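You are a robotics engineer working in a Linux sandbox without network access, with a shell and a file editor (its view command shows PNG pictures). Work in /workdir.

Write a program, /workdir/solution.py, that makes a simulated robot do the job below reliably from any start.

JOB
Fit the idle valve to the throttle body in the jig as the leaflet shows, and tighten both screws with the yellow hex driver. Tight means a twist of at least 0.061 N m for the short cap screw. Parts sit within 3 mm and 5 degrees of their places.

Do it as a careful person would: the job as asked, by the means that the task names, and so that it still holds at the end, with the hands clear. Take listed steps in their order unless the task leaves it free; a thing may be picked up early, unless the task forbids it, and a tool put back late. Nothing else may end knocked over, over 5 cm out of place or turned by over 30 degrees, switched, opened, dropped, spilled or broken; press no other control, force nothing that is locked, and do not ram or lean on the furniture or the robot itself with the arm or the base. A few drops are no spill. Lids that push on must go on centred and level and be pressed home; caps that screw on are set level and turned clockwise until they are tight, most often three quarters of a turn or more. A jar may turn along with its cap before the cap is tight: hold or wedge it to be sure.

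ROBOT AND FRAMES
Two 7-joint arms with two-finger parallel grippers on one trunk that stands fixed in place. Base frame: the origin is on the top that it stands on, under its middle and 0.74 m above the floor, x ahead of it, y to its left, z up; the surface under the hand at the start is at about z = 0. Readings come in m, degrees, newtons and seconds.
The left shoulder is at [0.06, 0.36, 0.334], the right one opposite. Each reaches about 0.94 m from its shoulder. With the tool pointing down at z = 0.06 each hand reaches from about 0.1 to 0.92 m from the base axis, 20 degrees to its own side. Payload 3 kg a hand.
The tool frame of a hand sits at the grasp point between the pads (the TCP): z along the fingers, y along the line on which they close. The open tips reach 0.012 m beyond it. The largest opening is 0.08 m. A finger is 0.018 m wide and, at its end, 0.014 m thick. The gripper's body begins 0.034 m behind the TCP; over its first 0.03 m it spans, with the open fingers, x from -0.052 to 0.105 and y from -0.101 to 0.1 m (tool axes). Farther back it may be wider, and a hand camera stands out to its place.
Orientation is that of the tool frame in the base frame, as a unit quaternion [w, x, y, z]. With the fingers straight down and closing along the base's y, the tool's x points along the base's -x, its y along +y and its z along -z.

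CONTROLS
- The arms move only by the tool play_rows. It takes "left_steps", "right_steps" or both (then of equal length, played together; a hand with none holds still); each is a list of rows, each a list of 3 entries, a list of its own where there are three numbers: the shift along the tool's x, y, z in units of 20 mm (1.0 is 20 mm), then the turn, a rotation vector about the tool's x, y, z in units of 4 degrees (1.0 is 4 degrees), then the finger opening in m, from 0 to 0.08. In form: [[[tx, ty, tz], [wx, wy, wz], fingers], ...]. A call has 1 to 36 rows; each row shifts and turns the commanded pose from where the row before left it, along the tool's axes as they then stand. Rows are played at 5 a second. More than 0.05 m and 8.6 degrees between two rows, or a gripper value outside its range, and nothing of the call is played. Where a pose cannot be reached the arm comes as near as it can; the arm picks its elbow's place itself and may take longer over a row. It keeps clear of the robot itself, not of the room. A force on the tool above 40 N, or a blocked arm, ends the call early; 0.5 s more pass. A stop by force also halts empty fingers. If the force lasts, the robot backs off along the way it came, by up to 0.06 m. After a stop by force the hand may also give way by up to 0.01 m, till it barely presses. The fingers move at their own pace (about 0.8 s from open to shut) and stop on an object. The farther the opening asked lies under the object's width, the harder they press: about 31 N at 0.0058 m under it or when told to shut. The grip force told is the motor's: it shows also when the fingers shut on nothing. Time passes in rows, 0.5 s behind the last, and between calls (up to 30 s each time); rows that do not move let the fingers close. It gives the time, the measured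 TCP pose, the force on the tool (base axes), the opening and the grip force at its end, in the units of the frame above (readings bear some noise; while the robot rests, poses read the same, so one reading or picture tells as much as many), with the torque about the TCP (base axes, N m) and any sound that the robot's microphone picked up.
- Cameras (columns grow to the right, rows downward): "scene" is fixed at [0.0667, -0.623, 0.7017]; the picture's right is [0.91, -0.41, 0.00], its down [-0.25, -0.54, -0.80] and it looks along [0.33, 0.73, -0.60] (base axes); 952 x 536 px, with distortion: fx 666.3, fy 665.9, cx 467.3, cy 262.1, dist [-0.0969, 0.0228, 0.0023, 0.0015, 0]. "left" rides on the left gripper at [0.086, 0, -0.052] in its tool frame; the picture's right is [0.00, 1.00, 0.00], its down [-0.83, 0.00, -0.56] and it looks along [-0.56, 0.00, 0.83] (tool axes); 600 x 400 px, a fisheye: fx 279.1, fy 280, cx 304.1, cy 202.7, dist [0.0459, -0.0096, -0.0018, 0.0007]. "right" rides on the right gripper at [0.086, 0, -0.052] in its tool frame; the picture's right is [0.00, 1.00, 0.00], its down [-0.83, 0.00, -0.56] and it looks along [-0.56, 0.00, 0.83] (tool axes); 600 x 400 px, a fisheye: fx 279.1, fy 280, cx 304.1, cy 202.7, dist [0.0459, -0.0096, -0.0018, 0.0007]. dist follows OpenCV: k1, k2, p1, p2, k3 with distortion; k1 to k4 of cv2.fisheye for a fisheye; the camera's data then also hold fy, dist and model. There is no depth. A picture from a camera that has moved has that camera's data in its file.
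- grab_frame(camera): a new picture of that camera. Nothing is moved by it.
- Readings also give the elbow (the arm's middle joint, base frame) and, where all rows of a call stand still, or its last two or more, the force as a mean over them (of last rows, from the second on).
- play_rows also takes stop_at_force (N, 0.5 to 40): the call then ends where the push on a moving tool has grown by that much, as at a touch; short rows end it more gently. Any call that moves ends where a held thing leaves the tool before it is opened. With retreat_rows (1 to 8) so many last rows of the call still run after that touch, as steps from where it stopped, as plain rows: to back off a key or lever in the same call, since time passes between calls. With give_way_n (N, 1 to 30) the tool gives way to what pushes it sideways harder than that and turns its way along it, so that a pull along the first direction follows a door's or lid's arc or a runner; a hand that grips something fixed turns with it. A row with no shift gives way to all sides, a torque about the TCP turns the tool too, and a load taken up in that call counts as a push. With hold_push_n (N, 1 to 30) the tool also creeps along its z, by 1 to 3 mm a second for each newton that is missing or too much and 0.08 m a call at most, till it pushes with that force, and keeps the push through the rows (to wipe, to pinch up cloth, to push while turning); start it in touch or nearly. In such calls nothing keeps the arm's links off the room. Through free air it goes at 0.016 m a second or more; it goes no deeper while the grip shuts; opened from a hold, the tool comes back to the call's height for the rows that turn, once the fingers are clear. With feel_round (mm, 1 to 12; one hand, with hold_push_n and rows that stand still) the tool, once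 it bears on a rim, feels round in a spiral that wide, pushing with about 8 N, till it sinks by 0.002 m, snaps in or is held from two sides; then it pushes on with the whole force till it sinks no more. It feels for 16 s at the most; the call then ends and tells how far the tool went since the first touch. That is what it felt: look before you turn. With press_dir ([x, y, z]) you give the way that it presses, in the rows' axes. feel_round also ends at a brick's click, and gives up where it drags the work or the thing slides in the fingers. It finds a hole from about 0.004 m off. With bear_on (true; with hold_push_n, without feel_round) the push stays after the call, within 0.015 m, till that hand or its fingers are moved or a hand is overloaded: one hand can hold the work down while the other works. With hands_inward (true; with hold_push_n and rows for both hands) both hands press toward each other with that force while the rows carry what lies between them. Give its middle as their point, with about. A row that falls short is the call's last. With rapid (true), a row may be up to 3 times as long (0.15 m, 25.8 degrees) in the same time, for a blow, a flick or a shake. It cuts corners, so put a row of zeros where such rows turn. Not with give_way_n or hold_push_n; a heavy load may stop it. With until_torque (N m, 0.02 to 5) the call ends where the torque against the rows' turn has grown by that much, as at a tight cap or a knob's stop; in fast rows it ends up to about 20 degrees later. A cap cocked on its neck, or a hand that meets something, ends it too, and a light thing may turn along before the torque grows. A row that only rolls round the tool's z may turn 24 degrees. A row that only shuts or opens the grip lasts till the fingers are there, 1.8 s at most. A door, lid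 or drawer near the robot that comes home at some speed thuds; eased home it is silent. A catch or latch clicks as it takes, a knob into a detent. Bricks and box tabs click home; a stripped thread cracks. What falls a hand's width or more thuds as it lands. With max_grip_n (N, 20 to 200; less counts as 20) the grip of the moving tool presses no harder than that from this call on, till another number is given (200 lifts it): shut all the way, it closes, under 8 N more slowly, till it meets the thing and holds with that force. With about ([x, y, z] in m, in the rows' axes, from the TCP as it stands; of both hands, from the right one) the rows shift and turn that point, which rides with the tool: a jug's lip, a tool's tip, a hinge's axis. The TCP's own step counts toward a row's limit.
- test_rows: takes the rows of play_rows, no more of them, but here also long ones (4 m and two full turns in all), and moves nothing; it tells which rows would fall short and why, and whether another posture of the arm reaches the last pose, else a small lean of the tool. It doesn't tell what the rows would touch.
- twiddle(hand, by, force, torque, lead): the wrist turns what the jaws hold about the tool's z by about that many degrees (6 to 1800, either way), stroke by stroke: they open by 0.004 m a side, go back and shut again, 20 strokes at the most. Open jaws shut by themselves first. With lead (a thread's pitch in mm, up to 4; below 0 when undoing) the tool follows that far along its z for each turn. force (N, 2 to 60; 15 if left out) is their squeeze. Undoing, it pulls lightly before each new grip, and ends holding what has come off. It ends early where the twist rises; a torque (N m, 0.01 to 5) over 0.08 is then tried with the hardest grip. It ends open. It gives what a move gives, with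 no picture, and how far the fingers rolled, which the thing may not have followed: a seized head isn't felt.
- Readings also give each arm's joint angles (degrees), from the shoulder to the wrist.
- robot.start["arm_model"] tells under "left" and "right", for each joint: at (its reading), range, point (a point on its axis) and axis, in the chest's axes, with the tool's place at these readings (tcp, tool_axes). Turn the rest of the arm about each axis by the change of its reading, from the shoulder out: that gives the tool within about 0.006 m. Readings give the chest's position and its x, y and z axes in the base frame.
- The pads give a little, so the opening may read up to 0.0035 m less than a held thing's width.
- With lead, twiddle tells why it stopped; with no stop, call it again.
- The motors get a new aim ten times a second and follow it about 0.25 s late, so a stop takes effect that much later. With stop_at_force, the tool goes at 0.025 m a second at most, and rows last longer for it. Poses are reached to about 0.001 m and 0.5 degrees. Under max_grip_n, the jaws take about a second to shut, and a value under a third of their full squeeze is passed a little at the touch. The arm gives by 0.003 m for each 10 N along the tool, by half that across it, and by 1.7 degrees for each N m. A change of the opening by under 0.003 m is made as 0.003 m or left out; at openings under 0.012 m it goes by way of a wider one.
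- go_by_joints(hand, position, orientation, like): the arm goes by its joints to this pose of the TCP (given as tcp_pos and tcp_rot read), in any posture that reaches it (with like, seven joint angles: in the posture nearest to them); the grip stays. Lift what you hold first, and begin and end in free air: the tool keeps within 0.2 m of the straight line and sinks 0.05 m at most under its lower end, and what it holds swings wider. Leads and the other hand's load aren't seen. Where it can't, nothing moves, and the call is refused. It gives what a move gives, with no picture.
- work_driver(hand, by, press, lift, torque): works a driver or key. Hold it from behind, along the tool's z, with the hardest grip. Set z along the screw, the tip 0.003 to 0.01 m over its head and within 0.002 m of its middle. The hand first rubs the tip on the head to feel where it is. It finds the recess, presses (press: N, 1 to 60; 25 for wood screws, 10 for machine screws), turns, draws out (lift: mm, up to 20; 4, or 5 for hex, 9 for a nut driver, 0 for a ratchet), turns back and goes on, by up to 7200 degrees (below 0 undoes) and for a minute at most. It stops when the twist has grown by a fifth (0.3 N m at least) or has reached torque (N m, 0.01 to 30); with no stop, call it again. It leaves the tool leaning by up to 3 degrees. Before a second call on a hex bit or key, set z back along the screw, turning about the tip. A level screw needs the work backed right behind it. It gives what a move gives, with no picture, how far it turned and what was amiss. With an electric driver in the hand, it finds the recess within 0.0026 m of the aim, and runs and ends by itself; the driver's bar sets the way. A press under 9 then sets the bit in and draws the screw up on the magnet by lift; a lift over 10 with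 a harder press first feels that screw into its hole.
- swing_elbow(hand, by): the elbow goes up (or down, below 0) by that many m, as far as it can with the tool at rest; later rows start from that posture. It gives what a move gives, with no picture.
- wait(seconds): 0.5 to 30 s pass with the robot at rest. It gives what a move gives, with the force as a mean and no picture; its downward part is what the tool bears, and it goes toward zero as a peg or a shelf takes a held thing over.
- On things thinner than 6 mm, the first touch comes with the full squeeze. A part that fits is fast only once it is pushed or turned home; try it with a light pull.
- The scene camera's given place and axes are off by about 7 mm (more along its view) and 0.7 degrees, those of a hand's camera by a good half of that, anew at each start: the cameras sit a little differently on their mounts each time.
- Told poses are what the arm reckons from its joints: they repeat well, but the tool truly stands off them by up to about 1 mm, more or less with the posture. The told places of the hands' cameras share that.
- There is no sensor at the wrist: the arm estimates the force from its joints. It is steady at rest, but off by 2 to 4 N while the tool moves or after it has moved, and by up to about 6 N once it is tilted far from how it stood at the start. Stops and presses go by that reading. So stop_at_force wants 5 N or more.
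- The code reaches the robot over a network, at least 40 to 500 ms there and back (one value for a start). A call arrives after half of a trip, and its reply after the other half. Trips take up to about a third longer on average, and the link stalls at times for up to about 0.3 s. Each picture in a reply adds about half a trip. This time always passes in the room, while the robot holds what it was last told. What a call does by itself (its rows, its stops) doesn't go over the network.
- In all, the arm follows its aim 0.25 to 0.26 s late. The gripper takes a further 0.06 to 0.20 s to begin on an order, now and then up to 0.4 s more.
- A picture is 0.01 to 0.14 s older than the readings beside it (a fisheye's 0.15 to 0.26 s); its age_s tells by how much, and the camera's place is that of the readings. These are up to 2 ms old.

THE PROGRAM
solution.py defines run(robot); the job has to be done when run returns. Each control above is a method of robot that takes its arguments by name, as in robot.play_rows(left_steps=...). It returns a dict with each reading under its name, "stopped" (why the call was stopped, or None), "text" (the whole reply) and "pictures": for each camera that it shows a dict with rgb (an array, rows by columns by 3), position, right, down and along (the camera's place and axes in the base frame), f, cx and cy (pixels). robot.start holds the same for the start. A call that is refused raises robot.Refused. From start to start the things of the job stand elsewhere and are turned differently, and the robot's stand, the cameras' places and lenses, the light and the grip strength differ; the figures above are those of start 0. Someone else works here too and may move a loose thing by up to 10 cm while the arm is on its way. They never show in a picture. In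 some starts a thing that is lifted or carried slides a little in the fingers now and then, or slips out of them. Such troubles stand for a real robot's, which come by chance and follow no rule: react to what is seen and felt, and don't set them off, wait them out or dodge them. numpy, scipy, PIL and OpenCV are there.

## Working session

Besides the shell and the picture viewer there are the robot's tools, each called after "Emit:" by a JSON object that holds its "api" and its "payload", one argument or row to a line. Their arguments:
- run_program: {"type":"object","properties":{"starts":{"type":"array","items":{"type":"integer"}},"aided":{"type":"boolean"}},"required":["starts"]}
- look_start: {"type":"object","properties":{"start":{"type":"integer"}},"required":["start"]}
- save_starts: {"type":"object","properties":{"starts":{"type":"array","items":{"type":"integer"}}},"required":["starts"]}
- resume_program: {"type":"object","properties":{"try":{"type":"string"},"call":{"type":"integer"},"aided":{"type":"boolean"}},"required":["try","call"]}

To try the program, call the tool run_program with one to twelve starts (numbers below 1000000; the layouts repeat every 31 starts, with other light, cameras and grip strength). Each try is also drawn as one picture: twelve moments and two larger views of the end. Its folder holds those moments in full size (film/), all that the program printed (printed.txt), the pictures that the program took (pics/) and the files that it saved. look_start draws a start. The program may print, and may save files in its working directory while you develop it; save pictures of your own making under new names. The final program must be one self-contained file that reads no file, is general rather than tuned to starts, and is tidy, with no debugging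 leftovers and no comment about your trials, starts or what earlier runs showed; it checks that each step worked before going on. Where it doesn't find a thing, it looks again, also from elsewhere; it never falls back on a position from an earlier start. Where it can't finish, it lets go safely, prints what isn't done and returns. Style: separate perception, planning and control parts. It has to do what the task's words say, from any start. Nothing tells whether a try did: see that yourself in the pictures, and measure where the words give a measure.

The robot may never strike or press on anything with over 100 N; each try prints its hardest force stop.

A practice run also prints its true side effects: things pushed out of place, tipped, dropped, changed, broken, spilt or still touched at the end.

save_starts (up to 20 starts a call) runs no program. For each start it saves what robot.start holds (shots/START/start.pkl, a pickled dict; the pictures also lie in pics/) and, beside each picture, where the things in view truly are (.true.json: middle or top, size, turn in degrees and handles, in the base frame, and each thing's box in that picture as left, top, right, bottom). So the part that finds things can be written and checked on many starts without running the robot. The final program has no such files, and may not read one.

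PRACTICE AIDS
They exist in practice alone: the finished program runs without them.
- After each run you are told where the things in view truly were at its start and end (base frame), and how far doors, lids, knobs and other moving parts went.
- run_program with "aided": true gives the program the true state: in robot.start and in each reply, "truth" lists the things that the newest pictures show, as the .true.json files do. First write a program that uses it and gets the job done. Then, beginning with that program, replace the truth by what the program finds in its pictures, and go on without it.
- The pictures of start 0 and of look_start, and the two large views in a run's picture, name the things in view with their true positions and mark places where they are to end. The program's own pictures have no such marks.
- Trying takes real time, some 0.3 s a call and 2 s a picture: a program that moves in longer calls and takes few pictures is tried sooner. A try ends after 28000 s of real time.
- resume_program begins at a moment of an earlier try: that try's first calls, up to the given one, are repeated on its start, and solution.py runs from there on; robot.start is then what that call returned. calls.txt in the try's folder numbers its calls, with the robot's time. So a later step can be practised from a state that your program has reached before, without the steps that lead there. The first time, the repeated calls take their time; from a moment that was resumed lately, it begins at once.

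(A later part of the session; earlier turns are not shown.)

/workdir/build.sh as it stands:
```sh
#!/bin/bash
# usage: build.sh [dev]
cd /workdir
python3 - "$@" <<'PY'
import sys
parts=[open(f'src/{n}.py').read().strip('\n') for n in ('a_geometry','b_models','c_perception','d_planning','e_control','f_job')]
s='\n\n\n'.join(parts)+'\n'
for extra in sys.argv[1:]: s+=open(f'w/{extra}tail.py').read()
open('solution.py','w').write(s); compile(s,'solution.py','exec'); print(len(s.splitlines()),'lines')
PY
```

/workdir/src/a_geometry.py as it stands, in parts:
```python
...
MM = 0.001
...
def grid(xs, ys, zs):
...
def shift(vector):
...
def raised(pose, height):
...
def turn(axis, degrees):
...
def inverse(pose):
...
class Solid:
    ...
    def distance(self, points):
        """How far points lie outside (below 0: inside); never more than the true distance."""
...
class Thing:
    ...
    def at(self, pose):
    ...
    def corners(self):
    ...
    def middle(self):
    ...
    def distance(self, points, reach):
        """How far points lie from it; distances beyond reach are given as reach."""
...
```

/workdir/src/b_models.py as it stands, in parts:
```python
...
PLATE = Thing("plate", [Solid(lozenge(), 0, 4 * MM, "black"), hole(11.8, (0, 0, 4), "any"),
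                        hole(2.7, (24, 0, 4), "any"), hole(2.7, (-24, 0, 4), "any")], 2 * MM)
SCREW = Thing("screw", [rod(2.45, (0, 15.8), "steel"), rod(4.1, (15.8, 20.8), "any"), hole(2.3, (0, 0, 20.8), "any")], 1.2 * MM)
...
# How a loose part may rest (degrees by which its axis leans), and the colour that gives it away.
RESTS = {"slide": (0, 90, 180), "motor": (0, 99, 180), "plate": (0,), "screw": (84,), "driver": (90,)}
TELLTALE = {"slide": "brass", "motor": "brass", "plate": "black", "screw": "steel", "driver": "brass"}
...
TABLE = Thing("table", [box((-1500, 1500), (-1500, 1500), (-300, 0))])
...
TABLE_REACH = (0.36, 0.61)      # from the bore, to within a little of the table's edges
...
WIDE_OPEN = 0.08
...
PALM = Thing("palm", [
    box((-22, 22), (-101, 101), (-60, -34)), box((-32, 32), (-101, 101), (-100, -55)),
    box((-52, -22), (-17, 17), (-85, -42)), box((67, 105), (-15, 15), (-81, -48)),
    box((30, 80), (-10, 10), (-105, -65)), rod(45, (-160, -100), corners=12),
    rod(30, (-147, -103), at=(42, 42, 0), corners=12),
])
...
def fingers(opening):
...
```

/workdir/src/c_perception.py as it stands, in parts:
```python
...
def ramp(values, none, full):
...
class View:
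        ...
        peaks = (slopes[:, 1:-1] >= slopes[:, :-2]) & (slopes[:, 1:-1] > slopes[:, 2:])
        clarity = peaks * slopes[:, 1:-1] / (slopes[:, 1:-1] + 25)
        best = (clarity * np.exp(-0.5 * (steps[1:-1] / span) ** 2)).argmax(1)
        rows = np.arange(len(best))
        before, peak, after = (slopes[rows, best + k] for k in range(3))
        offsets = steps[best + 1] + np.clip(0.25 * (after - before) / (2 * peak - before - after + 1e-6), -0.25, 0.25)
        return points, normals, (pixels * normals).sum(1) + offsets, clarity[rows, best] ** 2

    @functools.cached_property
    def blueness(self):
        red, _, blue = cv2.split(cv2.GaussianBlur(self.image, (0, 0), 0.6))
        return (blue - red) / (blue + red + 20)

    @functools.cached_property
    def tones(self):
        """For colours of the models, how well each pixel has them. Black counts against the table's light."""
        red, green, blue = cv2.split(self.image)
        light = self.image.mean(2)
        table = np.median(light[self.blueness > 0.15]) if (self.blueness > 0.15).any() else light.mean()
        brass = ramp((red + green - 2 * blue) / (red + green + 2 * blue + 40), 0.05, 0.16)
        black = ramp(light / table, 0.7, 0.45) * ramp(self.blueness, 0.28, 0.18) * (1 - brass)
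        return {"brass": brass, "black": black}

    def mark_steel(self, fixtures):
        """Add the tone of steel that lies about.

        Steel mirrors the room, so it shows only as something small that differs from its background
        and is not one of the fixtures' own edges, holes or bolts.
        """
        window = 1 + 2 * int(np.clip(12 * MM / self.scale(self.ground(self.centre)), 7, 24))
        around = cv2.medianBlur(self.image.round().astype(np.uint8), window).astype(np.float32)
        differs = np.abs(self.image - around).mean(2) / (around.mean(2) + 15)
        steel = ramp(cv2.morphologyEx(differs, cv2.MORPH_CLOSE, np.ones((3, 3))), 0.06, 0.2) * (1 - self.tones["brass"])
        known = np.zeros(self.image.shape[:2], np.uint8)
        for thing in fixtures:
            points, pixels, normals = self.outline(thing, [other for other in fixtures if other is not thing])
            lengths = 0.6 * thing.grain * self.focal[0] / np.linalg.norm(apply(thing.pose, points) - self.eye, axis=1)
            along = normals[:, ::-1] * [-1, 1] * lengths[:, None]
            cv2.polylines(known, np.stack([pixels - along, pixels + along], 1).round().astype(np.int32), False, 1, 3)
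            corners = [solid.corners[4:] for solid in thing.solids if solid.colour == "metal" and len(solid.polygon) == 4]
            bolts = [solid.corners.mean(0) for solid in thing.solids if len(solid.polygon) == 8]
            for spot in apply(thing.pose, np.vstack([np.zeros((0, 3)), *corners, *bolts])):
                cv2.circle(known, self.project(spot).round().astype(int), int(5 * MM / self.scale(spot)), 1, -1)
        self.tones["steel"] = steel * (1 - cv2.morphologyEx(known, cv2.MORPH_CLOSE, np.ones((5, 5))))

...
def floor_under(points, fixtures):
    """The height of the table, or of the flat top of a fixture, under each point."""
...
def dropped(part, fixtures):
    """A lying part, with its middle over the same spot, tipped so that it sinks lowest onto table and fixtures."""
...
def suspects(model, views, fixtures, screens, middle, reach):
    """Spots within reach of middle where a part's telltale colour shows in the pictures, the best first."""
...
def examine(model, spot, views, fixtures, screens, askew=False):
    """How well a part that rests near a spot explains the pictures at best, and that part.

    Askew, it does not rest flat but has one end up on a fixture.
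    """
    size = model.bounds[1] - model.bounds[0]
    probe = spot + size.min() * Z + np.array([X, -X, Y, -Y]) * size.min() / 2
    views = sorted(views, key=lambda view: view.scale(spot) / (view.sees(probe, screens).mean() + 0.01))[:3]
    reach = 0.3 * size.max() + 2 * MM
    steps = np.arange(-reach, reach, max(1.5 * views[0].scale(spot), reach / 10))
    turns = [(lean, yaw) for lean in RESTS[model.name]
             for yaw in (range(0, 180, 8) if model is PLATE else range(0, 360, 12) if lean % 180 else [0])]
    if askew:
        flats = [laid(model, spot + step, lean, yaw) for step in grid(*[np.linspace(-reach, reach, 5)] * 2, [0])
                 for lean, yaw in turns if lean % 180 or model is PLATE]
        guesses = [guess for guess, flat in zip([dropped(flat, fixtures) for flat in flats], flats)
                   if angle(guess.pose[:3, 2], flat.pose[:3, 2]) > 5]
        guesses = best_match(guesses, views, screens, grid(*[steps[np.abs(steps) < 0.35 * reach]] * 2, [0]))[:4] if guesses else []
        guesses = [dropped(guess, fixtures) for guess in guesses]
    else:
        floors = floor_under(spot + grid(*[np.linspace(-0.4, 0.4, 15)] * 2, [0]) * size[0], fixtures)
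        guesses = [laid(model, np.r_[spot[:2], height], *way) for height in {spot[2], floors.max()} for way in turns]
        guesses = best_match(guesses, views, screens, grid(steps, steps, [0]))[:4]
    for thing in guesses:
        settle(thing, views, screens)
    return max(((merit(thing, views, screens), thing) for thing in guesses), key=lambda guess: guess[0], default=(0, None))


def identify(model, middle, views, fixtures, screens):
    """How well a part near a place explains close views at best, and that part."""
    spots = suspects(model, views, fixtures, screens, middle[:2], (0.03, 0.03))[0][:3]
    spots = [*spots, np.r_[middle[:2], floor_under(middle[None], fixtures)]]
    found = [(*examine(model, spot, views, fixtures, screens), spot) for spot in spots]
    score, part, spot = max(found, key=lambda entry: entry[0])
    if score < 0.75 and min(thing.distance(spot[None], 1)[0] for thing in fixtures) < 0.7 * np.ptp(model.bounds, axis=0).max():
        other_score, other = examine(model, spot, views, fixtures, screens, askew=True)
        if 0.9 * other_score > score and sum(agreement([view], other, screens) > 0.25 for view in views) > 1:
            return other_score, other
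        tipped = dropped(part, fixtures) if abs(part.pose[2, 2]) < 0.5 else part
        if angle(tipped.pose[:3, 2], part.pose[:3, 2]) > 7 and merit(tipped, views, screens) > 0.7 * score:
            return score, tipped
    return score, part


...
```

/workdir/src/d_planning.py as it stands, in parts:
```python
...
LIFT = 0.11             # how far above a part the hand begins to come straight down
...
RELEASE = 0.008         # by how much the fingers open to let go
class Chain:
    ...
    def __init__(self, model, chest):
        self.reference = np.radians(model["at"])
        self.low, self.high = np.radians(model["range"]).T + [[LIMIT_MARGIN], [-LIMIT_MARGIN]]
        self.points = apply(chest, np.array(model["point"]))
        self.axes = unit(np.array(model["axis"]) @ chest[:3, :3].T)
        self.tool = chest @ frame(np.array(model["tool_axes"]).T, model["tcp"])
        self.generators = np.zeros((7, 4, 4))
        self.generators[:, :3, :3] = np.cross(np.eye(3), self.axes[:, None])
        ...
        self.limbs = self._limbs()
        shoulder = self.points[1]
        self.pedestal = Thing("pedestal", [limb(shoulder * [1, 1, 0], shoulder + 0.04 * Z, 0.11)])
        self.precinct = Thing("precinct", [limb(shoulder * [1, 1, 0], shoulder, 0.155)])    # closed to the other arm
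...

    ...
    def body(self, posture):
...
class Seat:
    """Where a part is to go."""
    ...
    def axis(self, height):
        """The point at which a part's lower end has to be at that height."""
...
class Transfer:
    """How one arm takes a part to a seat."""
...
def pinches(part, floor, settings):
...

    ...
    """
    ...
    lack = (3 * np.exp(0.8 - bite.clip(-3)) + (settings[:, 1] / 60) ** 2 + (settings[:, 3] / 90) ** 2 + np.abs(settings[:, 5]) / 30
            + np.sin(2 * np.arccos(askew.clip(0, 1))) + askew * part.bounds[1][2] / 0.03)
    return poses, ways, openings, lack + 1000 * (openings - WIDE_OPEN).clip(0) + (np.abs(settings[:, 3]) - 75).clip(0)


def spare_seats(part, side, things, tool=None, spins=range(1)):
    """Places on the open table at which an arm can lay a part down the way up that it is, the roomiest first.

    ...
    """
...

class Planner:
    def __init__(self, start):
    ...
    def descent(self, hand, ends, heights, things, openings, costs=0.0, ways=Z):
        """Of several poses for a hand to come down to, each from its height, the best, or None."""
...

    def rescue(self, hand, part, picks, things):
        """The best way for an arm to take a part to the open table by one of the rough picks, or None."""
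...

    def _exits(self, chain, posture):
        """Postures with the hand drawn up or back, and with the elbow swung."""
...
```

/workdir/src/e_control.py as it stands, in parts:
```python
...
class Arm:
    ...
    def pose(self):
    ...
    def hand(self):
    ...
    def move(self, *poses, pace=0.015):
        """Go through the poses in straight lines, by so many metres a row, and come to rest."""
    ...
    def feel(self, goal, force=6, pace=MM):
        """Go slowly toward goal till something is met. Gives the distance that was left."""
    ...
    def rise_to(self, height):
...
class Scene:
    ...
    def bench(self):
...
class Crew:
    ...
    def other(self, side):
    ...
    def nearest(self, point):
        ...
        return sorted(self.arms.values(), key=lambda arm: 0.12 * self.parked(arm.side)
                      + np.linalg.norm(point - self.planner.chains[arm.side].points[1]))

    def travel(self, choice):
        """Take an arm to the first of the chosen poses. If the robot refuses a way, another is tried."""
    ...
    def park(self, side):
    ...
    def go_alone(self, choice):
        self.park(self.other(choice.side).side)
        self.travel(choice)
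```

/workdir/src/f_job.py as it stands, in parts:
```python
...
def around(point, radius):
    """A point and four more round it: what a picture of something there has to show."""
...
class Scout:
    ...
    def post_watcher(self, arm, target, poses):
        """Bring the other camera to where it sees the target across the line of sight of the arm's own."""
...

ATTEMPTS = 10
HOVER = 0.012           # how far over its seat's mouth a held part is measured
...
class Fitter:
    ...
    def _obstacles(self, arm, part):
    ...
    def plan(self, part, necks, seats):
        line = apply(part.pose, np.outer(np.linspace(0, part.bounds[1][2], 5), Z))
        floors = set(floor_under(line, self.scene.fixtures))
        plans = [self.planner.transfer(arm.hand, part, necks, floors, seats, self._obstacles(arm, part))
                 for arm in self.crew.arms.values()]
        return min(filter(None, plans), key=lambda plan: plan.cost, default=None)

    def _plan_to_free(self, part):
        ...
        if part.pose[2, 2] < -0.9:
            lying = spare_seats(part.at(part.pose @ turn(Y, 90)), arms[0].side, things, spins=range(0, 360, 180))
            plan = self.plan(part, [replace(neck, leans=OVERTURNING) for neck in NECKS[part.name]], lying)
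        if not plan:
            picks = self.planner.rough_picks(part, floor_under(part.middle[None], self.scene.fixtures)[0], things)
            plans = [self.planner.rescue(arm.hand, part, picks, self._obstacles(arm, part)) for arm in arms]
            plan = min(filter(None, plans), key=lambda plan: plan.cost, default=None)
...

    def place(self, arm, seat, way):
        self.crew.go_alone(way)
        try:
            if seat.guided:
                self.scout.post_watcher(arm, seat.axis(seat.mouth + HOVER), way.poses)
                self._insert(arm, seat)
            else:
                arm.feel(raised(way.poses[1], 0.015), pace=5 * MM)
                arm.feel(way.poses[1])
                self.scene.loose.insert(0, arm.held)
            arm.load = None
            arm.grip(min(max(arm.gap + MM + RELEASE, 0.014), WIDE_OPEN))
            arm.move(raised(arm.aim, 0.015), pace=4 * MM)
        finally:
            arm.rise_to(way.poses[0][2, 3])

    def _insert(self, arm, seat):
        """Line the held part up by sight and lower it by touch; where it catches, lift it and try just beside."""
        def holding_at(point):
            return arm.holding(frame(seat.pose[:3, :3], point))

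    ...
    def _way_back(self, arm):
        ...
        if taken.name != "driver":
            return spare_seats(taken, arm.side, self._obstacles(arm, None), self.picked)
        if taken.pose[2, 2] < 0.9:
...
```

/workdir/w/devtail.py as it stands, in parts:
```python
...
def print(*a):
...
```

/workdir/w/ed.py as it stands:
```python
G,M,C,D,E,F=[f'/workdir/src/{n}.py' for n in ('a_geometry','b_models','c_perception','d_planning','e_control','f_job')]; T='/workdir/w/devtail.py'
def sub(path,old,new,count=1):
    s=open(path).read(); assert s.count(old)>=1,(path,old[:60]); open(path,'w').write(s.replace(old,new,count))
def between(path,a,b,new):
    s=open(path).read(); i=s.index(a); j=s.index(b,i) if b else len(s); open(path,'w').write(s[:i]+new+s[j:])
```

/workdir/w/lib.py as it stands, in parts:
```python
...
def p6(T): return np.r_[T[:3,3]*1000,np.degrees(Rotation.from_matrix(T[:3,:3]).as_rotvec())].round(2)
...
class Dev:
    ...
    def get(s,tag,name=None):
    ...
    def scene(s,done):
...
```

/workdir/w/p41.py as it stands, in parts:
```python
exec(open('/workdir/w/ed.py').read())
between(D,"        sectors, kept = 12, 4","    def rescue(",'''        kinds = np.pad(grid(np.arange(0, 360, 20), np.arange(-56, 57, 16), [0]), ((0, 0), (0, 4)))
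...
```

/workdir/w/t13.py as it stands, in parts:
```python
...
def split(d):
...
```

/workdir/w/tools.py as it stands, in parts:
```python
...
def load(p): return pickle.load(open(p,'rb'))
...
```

View /workdir/w/a.jpg

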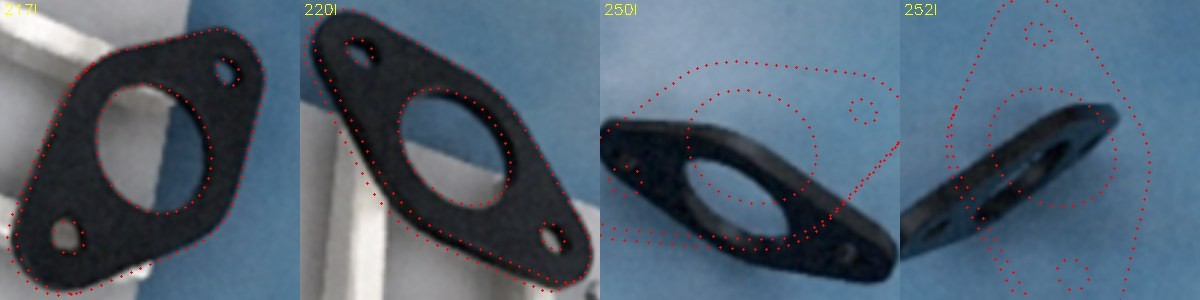

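```bash
cd /workdir && cat > w/p42.py <<'E'
exec(open('/workdir/w/ed.py').read())
sub(M,'"plate": (0,), "screw"','"plate": (0, 90), "screw"')
# steel is never brighter than both the table and what is round it
sub(C,'''    @functools.cached_property
    def tones(self):
        """For colours of the models, how well each pixel has them. Black counts against the table's light."""
        red, green, blue = cv2.split(self.image)
        light = self.image.mean(2)
        table = np.median(light[self.blueness > 0.15]) if (self.blueness > 0.15).any() else light.mean()
        brass = ramp((red + green - 2 * blue) / (red + green + 2 * blue + 40), 0.05, 0.16)
        black = ramp(light / table, 0.7, 0.45) * ramp(self.blueness, 0.28, 0.18) * (1 - brass)
''','''    @functools.cached_property
    def table_light(self):
        table = self.blueness > 0.15
        return np.median(self.image.mean(2)[table]) if table.any() else self.image.mean()

    @functools.cached_property
    def tones(self):
        """For colours of the models, how well each pixel has them."""
        red, green, blue = cv2.split(self.image)
        brass = ramp((red + green - 2 * blue) / (red + green + 2 * blue + 40), 0.05, 0.16)
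        black = ramp(self.image.mean(2) / self.table_light, 0.7, 0.45) * ramp(self.blueness, 0.28, 0.18) * (1 - brass)
''')
sub(C,'''        Steel mirrors the room, so it shows only as something small that differs from its background
        and is not one of the fixtures' own edges, holes or bolts.''','''        Steel mirrors the room, so it shows only as something small that differs from its background,
        is not bright, and is not one of the fixtures' own edges, holes or bolts.''')
sub(C,'''        steel = ramp(cv2.morphologyEx(differs,''','''        differs *= ramp(self.image.mean(2) / np.maximum(around.mean(2), self.table_light), 1.4, 1.1)
        steel = ramp(cv2.morphologyEx(differs,''')
sub(C,"for lean, yaw in turns if lean % 180 or model is PLATE]","for lean, yaw in turns if bool(lean % 180) != (model is PLATE)]")
sub(C,"tipped = dropped(part, fixtures) if abs(part.pose[2, 2]) < 0.5 else part","tipped = dropped(part, fixtures) if abs(part.pose[2, 2]) < 0.5 and model is not PLATE else part")
sub(D,"askew * part.bounds[1][2] / 0.03)","np.ptp(extents, axis=0) / 0.025)")
between(D,"def spare_seats(","class Planner:",'''def spare_seats(part, shoulder, bench, things, tool=None, spins=range(1)):
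    """Places on the open table at which an arm can lay a part down the way up that it is, the best first.

    Where the tool that holds it reaches lower than the part, the part drops the rest of the way.
    """
    spots = grid(np.arange(0.2, 0.62, 0.015), bench[1, 3] + np.arange(-0.46, 0.47, 0.015), [0])
    stretch = np.linalg.norm((spots - shoulder)[:, :2], axis=1)
    merits = -0.6 * np.linalg.norm(spots - part.middle, axis=1) - 2 * ramp(np.abs(stretch - 0.48), 0.15, 0.3)
    for height, wanted in ((0.008, 0.02), (0.008, 0.05), (0.08, 0.135)):      # for the part, the fingers and the palm
        room = np.min([thing.distance(spots + height * Z, wanted) for thing in things if thing is not TABLE], 0)
        merits += 1.5 * np.minimum(room / wanted, 1)
    bodies = [part] if tool is None else [part, PALM.at(tool), fingers(0.05).at(tool)]
    centred = shift(-np.r_[part.middle[:2], min(body.corners[:, 2].min() for body in bodies) - 0.7 * MM]) @ part.pose
    seats = []
    for rank in range(4):
        spot = spots[merits.argmax()]
        merits[np.linalg.norm(spots - spot, axis=1) < 0.1] = -np.inf
        seats += [Seat(shift(spot) @ turn(Z, yaw) @ centred, 0.03, 0.0, spins, guided=False, cost=1.5 * rank)
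                  for yaw in range(0, 360, 30)]
    return seats


''')
between(D,"    def rescue(","    def _exits(",'''    def rescue(self, hand, part, picks, bench, things):
        """The best way for an arm to take a part to the open table by one of the rough picks, or None."""
        poses, ways, openings, costs = picks
        pick = self.descent(hand, poses, LIFT, things + [part], openings, np.where(costs < 16, costs, np.inf), ways)
        if not pick:
            return None
        grip = inverse(poses[pick.index]) @ part.pose
        seats = spare_seats(part, self.chains[hand.side].shoulder, bench, things, poses[pick.index])
        return Transfer(shift(-part.at(grip).middle * Y) @ grip, openings[pick.index], (2.5 * MM, WIDE_OPEN), pick,
                        seats, pick.cost, ways[pick.index])

''')
sub(D,'''        shoulder = self.points[1]
        self.pedestal''','''        self.shoulder = shoulder = self.points[1]
        self.pedestal''')
sub(E,"self.planner.chains[arm.side].points[1]","self.planner.chains[arm.side].shoulder")
sub(E,'''        self.park(self.other(choice.side).side)
        self.travel(choice)''','''        """Park the other arm, with this one out of its way if need be, and take this one to the chosen pose."""
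        try:
            self.park(self.other(choice.side).side)
        except Setback:
            self.park(choice.side)
            self.park(self.other(choice.side).side)
        self.travel(choice)''')
sub(F,"ATTEMPTS = 10","ATTEMPTS = 20")
sub(F,"        floors = set(floor_under(line, self.scene.fixtures))\n","""        floors = set(floor_under(line, self.scene.fixtures))
        if part.corners[:, 2].min() > max(floors) + 2 * MM:
            floors.add(part.corners[:, 2].min())
""")
sub(F,'''            lying = spare_seats(part.at(part.pose @ turn(Y, 90)), arms[0].side, things, spins=range(0, 360, 180))
''','''            lying = spare_seats(part.at(part.pose @ turn(Y, 90)), self.planner.chains[arms[0].side].shoulder,
                                self.scene.bench, things, spins=range(0, 360, 180))
''')
sub(F,"self.planner.rescue(arm.hand, part, picks, self._obstacles(arm, part))","self.planner.rescue(arm.hand, part, picks, self.scene.bench, self._obstacles(arm, part))")
sub(F,"return spare_seats(taken, arm.side, self._obstacles(arm, None), self.picked)","return spare_seats(taken, self.planner.chains[arm.side].shoulder, self.scene.bench,\n                               self._obstacles(arm, None), self.picked)")
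between(F,"    def place(self, arm, seat, way):","    def _insert(",'''    def place(self, arm, seat, way):
        self.crew.go_alone(way)
        try:
            if seat.guided:
                self.scout.post_watcher(arm, seat.axis(seat.mouth + HOVER), way.poses)
                self._insert(arm, seat)
            elif arm.feel(raised(way.poses[1], 0.015), pace=5 * MM) < 2 * MM:
                arm.feel(way.poses[1])
            if not seat.guided:
                self.scene.loose.insert(0, arm.load.at(way.poses[1] @ arm.load.pose))
            on_edge = arm.load.name == "plate" and arm.gap < 8 * MM
            arm.load = None
            arm.grip(min(max(arm.gap + MM + RELEASE, 0.014), WIDE_OPEN))
            if on_edge:
                arm.feel(arm.aim @ shift(0.014 * Y), pace=2 * MM)      # to tip it over
            arm.move(raised(arm.aim, 0.015), pace=4 * MM)
        finally:
            arm.rise_to(way.poses[0][2, 3])

''')
E
python3 w/p42.py && ./build.sh dev && cd w && cat > t30.py <<'E'
from lib import *
d=Dev('035_start36')
for e in d.get('inspect','plate'):
    if e['n'] in (220,252):
        F=e['things'][:2]; t0=time.time()
        for v in e['views']: v.mark_steel(F)
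        s,p=identify(PLATE,e['guess'].middle,e['views'],F,e['things']); print(e['n'],round(s,2),p6(p.pose),time.time()-t0)
for e in list(d.get('stock'))[2:3]:
    F=e['things'][:2]; scr=[t for t in e['things'] if t.name!='plate']
    sp,st=suspects(PLATE,e['views'],F,scr,F[0].pose[:2,3],TABLE_REACH)
    for k in range(5): s,p=examine(PLATE,sp[k],e['views'],F,scr); print((sp[k]*1000).round(),round(st[k],2),round(s,2),p.pose[:3,2].round(1))
for run in ('035_start39','035_start57','035_start48'):
  d=Dev(run)
  for e in d.get('inspect','screw'):
    F=e['things'][:2]
    for v in e['views']: v.mark_steel(F+[t for t in e['things'] if t.name in('leaflet','driver')])
    s,p=identify(SCREW,e['guess'].middle,e['views'],F,e['things']); print(run[-2:],e['n'],round(s,2),((p.middle-F[0].pose[:3,3])*1000).round(),end='; ',flush=True)
E
OMP_NUM_THREADS=1 python3 t30.py
```

```text
2433 lines
220 0.73 [174.26 123.19  14.09   0.19  -0.41  58.61] 13.277223110198975
252 0.15 [473.99 230.42  18.81  55.26  88.37  95.53] 2.1055984497070312
[282. -30.  12.] 0.67 0.0 [1.  0.2 0. ]
[ 278. -119.   12.] 0.64 0.0 [ 1.  -0.2 -0. ]
[317. -72.  12.] 0.39 0.06 [ 1. -0. -0.]
[227. -44.  12.] 0.32 0.12 [ 1.   0.  -0.1]
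[492. 229.   0.] 0.2 0.06 [ 0.8  0.5 -0. ]
39 291 0.39 [ -38. -164.    4.]; 39 316 0.05 [  4. 179.   3.]; 39 362 0.5 [ -17. -161.    4.]; 39 386 0.03 [  4. 188.   4.]; 39 410 0.09 [ 34. 179.  24.]; 39 455 0.46 [  89. -194.    4.]; 39 479 0.03 [ 16. 153.   6.]; 39 503 0.03 [  3. 187.   5.]; 39 542 0.5 [  75. -166.    4.]; 39 599 0.15 [-314.    1.    4.]; 39 642 0.26 [ -49. -245.    5.]; 39 669 0.53 [-116.   50.    4.]; 39 698 0.55 [ 100. -431.    3.]; 57 167 0.41 [91. 48.  3.]; 57 210 0.33 [28. 69. 15.]; 57 236 0.53 [ -3. 437.   4.]; 48 228 0.5 [  48. -138.    3.]; 48 258 0.51 [179. 445.   4.]; 48 298 0.41 [ 77. -31.   3.]; 48 355 0.5 [184. 466.   4.]; 
```

```bash
cd /workdir && cat > w/p43.py <<'E'
exec(open('/workdir/w/ed.py').read())
sub(M,'"plate": (0, 90), "screw"','"plate": (0,), "screw"')
sub(C,"for lean, yaw in turns if bool(lean % 180) != (model is PLATE)]","for lean, yaw in turns if lean % 180 or model is PLATE]")
sub(C," and model is not PLATE else part"," else part")
E
python3 w/p43.py && ./build.sh dev && cd w && OMP_NUM_THREADS=1 timeout 300 python3 mc.py 300 60 slide,motor,screw,plate,driver 313,318,323,329,330,331,350,353,354 | cut -c1-120
```

```text
2433 lines
313 9 plate free 6.7 rel [  31. -367.    2.] abs [ 291. -492.] ax [0. 0. 1.] 11s
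318 3 plate direct 4.5 rel [112. 203.   2.] abs [422.  28.] ax [0. 0. 1.] 1s
323 25 plate free 4.9 rel [-37. 129.   2.] abs [323.  54.] ax [0. 0. 1.] 9s
329 20 driver free 4.2 rel [ 127. -103.   13.] abs [ 487. -178.] ax [-0.4 -0.9  0. ] 12s
330 15 slide free 3.0 rel [ 32. 124.   8.] abs [392.  -1.] ax [ 0.9 -0.4  0. ] 14s
331 3 motor free 2.9 rel [ 100. -175.   14.] abs [ 410. -350.] ax [-0.9 -0.3 -0.2] 12s
350 10 slide free 3.3 rel [-15.  83.  24.] abs [ 345. -142.] ax [ 0.  0. -1.] 12s
353 4 plate direct 13.1 rel [ 104. -243.    2.] abs [ 414. -418.] ax [0. 0. 1.] 0s
354 22 driver free 4.1 rel [ -71. -203.   33.] abs [ 289. -278.] ax [-0.9 -0.5  0. ] 12s
```

```bash
cd /workdir && ./build.sh dev && wc -l solution.py src/* && python3 -c "import ast;ast.parse(open('solution.py').read())" && ls
```

```text
2433 lines
  2433 solution.py
   305 src/a_geometry.py
   120 src/b_models.py
   447 src/c_perception.py
   522 src/d_planning.py
   251 src/e_control.py
   666 src/f_job.py
  4744 total
build.sh
pics
runs
shots
solution.py
src
start0
w
```

Emit:
{"api": "run_program", "payload": {
  "starts": [33,40,42,76]
}}

```text
start 33: the program ran to its end; ended at 2140 s after 905 calls; force stops 0; side effects: none; picture: runs/036_start33/film.png
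truly, at the start (base frame, m): valve slide middle [0.246, -0.057, 0.012], turned 110.0 degrees; stepper motor middle [0.165, -0.094, 0.03], turned 148.0 degrees; retaining plate middle [0.29, -0.025, 0.016], turned -90.0 degrees; short cap screw middle [0.385, -0.419, 0.003], turned 116.0 degrees; short cap screw middle [0.325, -0.359, 0.003], turned -93.0 degrees; idle valve leaflet middle [0.553, -0.124, 0.133], turned -96.0 degrees; small hex driver middle [0.4, -0.485, 0.08], turned -90.0 degrees
truly, at the end (base frame, m): stepper motor middle [0.36, -0.225, 0.117], turned 23.0 degrees; retaining plate middle [0.36, -0.225, 0.107], turned -89.0 degrees; short cap screw middle [0.36, -0.249, 0.104], turned -160.0 degrees; small hex driver middle [0.401, -0.484, 0.08], turned -89.0 degrees
Setback with the slide: it slipped out of the fingers
Looking for the slide again.
Moving the slide to the open table first.
Setback with the slide: it slipped out of the fingers
Looking for the slide again.
Moving the slide to the open table first.
Moving the slide to the open table first.
Moving the slide to the open table first.
Moving the slide to the open table first.
Moving the slide to the open table first.
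Moving the slide to the open table first.
Moving the slide to the open table first.
Moving the slide to the open table first.
Setback with the slide: it slipped out of the fingers
Looking for the slide again.
Looking for the motor again.
Moving the screw to the open table first.
Moving the screw to the open table first.
Setback with the driver: the screw has stuck with its head above the plate
steps 7 calls 904 pics 166 t 2140 real 2323

start 40: the program ran to its end; ended at 1044 s after 446 calls; force stops 0; side effects: none; picture: runs/036_start40/film.png
truly, at the start (base frame, m): valve slide middle [0.139, -0.066, 0.012], turned -135.0 degrees; stepper motor middle [0.37, -0.108, 0.03], turned 38.0 degrees; retaining plate middle [0.19, 0.075, 0.016], turned -90.0 degrees; short cap screw middle [0.159, -0.181, 0.003], turned 88.0 degrees; short cap screw middle [0.228, -0.29, 0.003], turned -26.0 degrees; small hex driver middle [0.3, -0.385, 0.08], turned -90.0 degrees; idle valve leaflet middle [0.539, -0.264, 0.133], turned -99.0 degrees
truly, at the end (base frame, m): stepper motor middle [0.26, -0.125, 0.117], turned 40.0 degrees; retaining plate middle [0.26, -0.125, 0.107], turned -90.0 degrees; short cap screw middle [0.26, -0.101, 0.108], turned 62.0 degrees; short cap screw middle [0.26, -0.149, 0.108], turned -87.0 degrees; small hex driver middle [0.3, -0.385, 0.08], turned -90.0 degrees
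Moving the screw to the open table first.
Moving the screw to the open table first.
Setback with the driver: no hand gets at the driver
Setback with the driver: no hand gets at the driver
Setback with the driver: no hand gets at the driver
Setback with the driver: no hand gets at the driver
Setback with the driver: no hand gets at the driver
Setback with the driver: no hand gets at the driver
Setback with the driver: no hand gets at the driver
Setback with the driver: no hand gets at the driver
Setback with the driver: no hand gets at the driver
Setback with the driver: no hand gets at the driver
Setback with the driver: no hand gets at the driver
Setback with the driver: no hand gets at the driver
Setback with the driver: no hand gets at the driver
Setback with the driver: no hand gets at the driver
Setback with the driver: no hand gets at the driver
Setback with the driver: no hand gets at the driver
Setback with the driver: no hand gets at the driver
Setback with the driver: no hand gets at the driver
Setback with the driver: no hand gets at the driver
DEV CAP
steps 5 calls 446 pics 98 t 1043 real 1077

start 42: the program ran to its end; ended at 1472 s after 691 calls; force stops 0; side effects: none; picture: runs/036_start42/film.png
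truly, at the start (base frame, m): valve slide middle [0.256, 0.166, 0.012], turned -160.0 degrees; stepper motor middle [0.327, -0.114, 0.013], turned 5.0 degrees; retaining plate middle [0.29, 0.225, 0.016], turned -90.0 degrees; short cap screw middle [0.184, 0.041, 0.003], turned 166.0 degrees; short cap screw middle [0.164, -0.19, 0.003], turned 139.0 degrees; idle valve leaflet middle [0.562, -0.071, 0.133], turned -97.0 degrees; small hex driver middle [0.4, -0.235, 0.08], turned -90.0 degrees
truly, at the end (base frame, m): stepper motor middle [0.36, 0.025, 0.117], turned -99.0 degrees; retaining plate middle [0.36, 0.025, 0.107], turned -90.0 degrees; short cap screw middle [0.36, 0.001, 0.104], turned -75.0 degrees; small hex driver middle [0.401, -0.236, 0.08], turned -90.0 degrees
Moving the motor to the open table first.
Setback with the motor: it slipped out of the fingers
Looking for the motor again.
Moving the motor to the open table first.
Setback with the motor: it slipped out of the fingers
Looking for the motor again.
Setback with the plate: it slipped out of the fingers
Looking for the plate again.
Moving the screw to the open table first.
Setback with the screw: it slipped out of the fingers
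Looking for the screw again.
Setback with the screw: the fingers met something on their way down
steps 7 calls 691 pics 130 t 1472 real 1691

start 76: the program ran to its end; ended at 1581 s after 728 calls; force stops 1, the hardest at 40 N; side effects: none; picture: runs/036_start76/film.png
truly, at the start (base frame, m): valve slide middle [0.204, 0.179, 0.012], turned -97.0 degrees; stepper motor middle [0.436, 0.093, 0.03], turned 83.0 degrees; retaining plate middle [0.29, 0.225, 0.016], turned -90.0 degrees; short cap screw middle [0.289, -0.245, 0.003], turned -80.0 degrees; short cap screw middle [0.354, -0.153, 0.003], turned -73.0 degrees; idle valve leaflet middle [0.603, -0.022, 0.133], turned -93.0 degrees; small hex driver middle [0.4, -0.235, 0.08], turned -90.0 degrees
truly, at the end (base frame, m): stepper motor middle [0.36, 0.025, 0.117], turned 63.0 degrees; retaining plate middle [0.36, 0.025, 0.107], turned -89.0 degrees; short cap screw middle [0.36, 0.049, 0.104], turned -147.0 degrees; short cap screw middle [0.36, 0.001, 0.104], turned 116.0 degrees; small hex driver middle [0.4, -0.234, 0.08], turned -93.0 degrees
Setback with the slide: the slide is no longer there
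Looking for the slide again.
Setback with the slide: stopped in row 1 (left hand): the force on the tool passed its limit at 40 N (the read
Moving the screw to the open table first.
Setback with the driver: the screw has stuck with its head above the plate
Setback with the driver: the screw has stuck with its head above the plate
Setback with the driver: the screw has stuck with its head above the plate
steps 7 calls 728 pics 124 t 1581 real 1777
```

```bash
cd /workdir && cat w/lg.sh && ls runs/036_start40 | head -8 && w/lg.sh 036_start40 170 | tail -40
```

```text
#!/bin/bash
grep -v "examine\|  move\|  feel\|  grip\|travel\|hole \|  roll\|entered\|footprint\|agreement\|  raised" /workdir/runs/$1/log.txt | cut -c1-${2:-190}
calls.txt
d0046_insp_slide.jpg
d0072_held_slide.jpg
d0085_bore.jpg
d0089_insp_motor.jpg
d0114_held_motor.jpg
d0128_seat_motor.jpg
d0132_insp_plate.jpg
[c373 t887 r937] plan driver None 0s
[c373 t887 r937] PRINT Setback with the driver: no hand gets at the driver
[c379 t899 r949] seated driver like 0.67 at [  40.5  -260.19    5.21] ax[-0.3 -0.  57.3] x91 0.5s
[c379 t899 r950] plan driver None 0s
[c379 t899 r950] PRINT Setback with the driver: no hand gets at the driver
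[c385 t912 r961] seated driver like 0.67 at [  40.45 -260.18    5.15] ax[-0.3 -0.1 57.3] x91 1.0s
[c385 t912 r961] plan driver None 0s
[c385 t912 r961] PRINT Setback with the driver: no hand gets at the driver
[c391 t925 r972] seated driver like 0.68 at [  40.47 -260.29    5.19] ax[-0.3 -0.  57.3] x91 0.5s
[c391 t925 r972] plan driver None 0s
[c391 t925 r972] PRINT Setback with the driver: no hand gets at the driver
[c397 t938 r983] seated driver like 0.67 at [  40.35 -260.21    5.15] ax[-0.2 -0.  57.3] x91 0.6s
[c397 t938 r983] plan driver None 0s
[c397 t938 r983] PRINT Setback with the driver: no hand gets at the driver
[c403 t950 r993] seated driver like 0.68 at [  40.4  -260.26    5.2 ] ax[-0.3 -0.  57.3] x91 0.5s
[c403 t950 r993] plan driver None 0s
[c403 t950 r993] PRINT Setback with the driver: no hand gets at the driver
[c409 t963 r1003] seated driver like 0.67 at [  40.49 -260.22    5.11] ax[-0.3 -0.  57.3] x91 0.5s
[c409 t963 r1004] plan driver None 0s
[c409 t963 r1004] PRINT Setback with the driver: no hand gets at the driver
[c415 t976 r1015] seated driver like 0.67 at [  40.34 -260.26    5.13] ax[-0.2 -0.  57.3] x91 0.6s
[c415 t976 r1015] plan driver None 0s
[c415 t976 r1015] PRINT Setback with the driver: no hand gets at the driver
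[c421 t988 r1026] seated driver like 0.67 at [  40.45 -260.28    5.15] ax[-0.3 -0.1 57.3] x91 0.5s
[c421 t988 r1026] plan driver None 0s
[c421 t988 r1026] PRINT Setback with the driver: no hand gets at the driver
[c427 t1001 r1037] seated driver like 0.67 at [  40.45 -260.25    5.15] ax[-0.3 -0.  57.3] x91 0.5s
[c427 t1001 r1037] plan driver None 0s
[c427 t1001 r1037] PRINT Setback with the driver: no hand gets at the driver
[c433 t1014 r1049] seated driver like 0.67 at [  40.39 -260.24    5.19] ax[-0.2 -0.  57.3] x91 0.5s
[c433 t1014 r1049] plan driver None 0s
[c433 t1014 r1049] PRINT Setback with the driver: no hand gets at the driver
[c439 t1026 r1061] seated driver like 0.68 at [  40.47 -260.26    5.23] ax[-0.2  0.  57.3] x91 0.5s
[c439 t1026 r1061] plan driver None 0s
[c439 t1026 r1061] PRINT Setback with the driver: no hand gets at the driver
[c445 t1039 r1074] seated driver like 0.67 at [  40.48 -260.07    5.17] ax[-0.3 -0.1 57.3] x91 0.5s
[c445 t1039 r1074] plan driver None 0s
[c445 t1039 r1074] PRINT Setback with the driver: no hand gets at the driver
[c446 t1043 r1077] END NoneType: None
```

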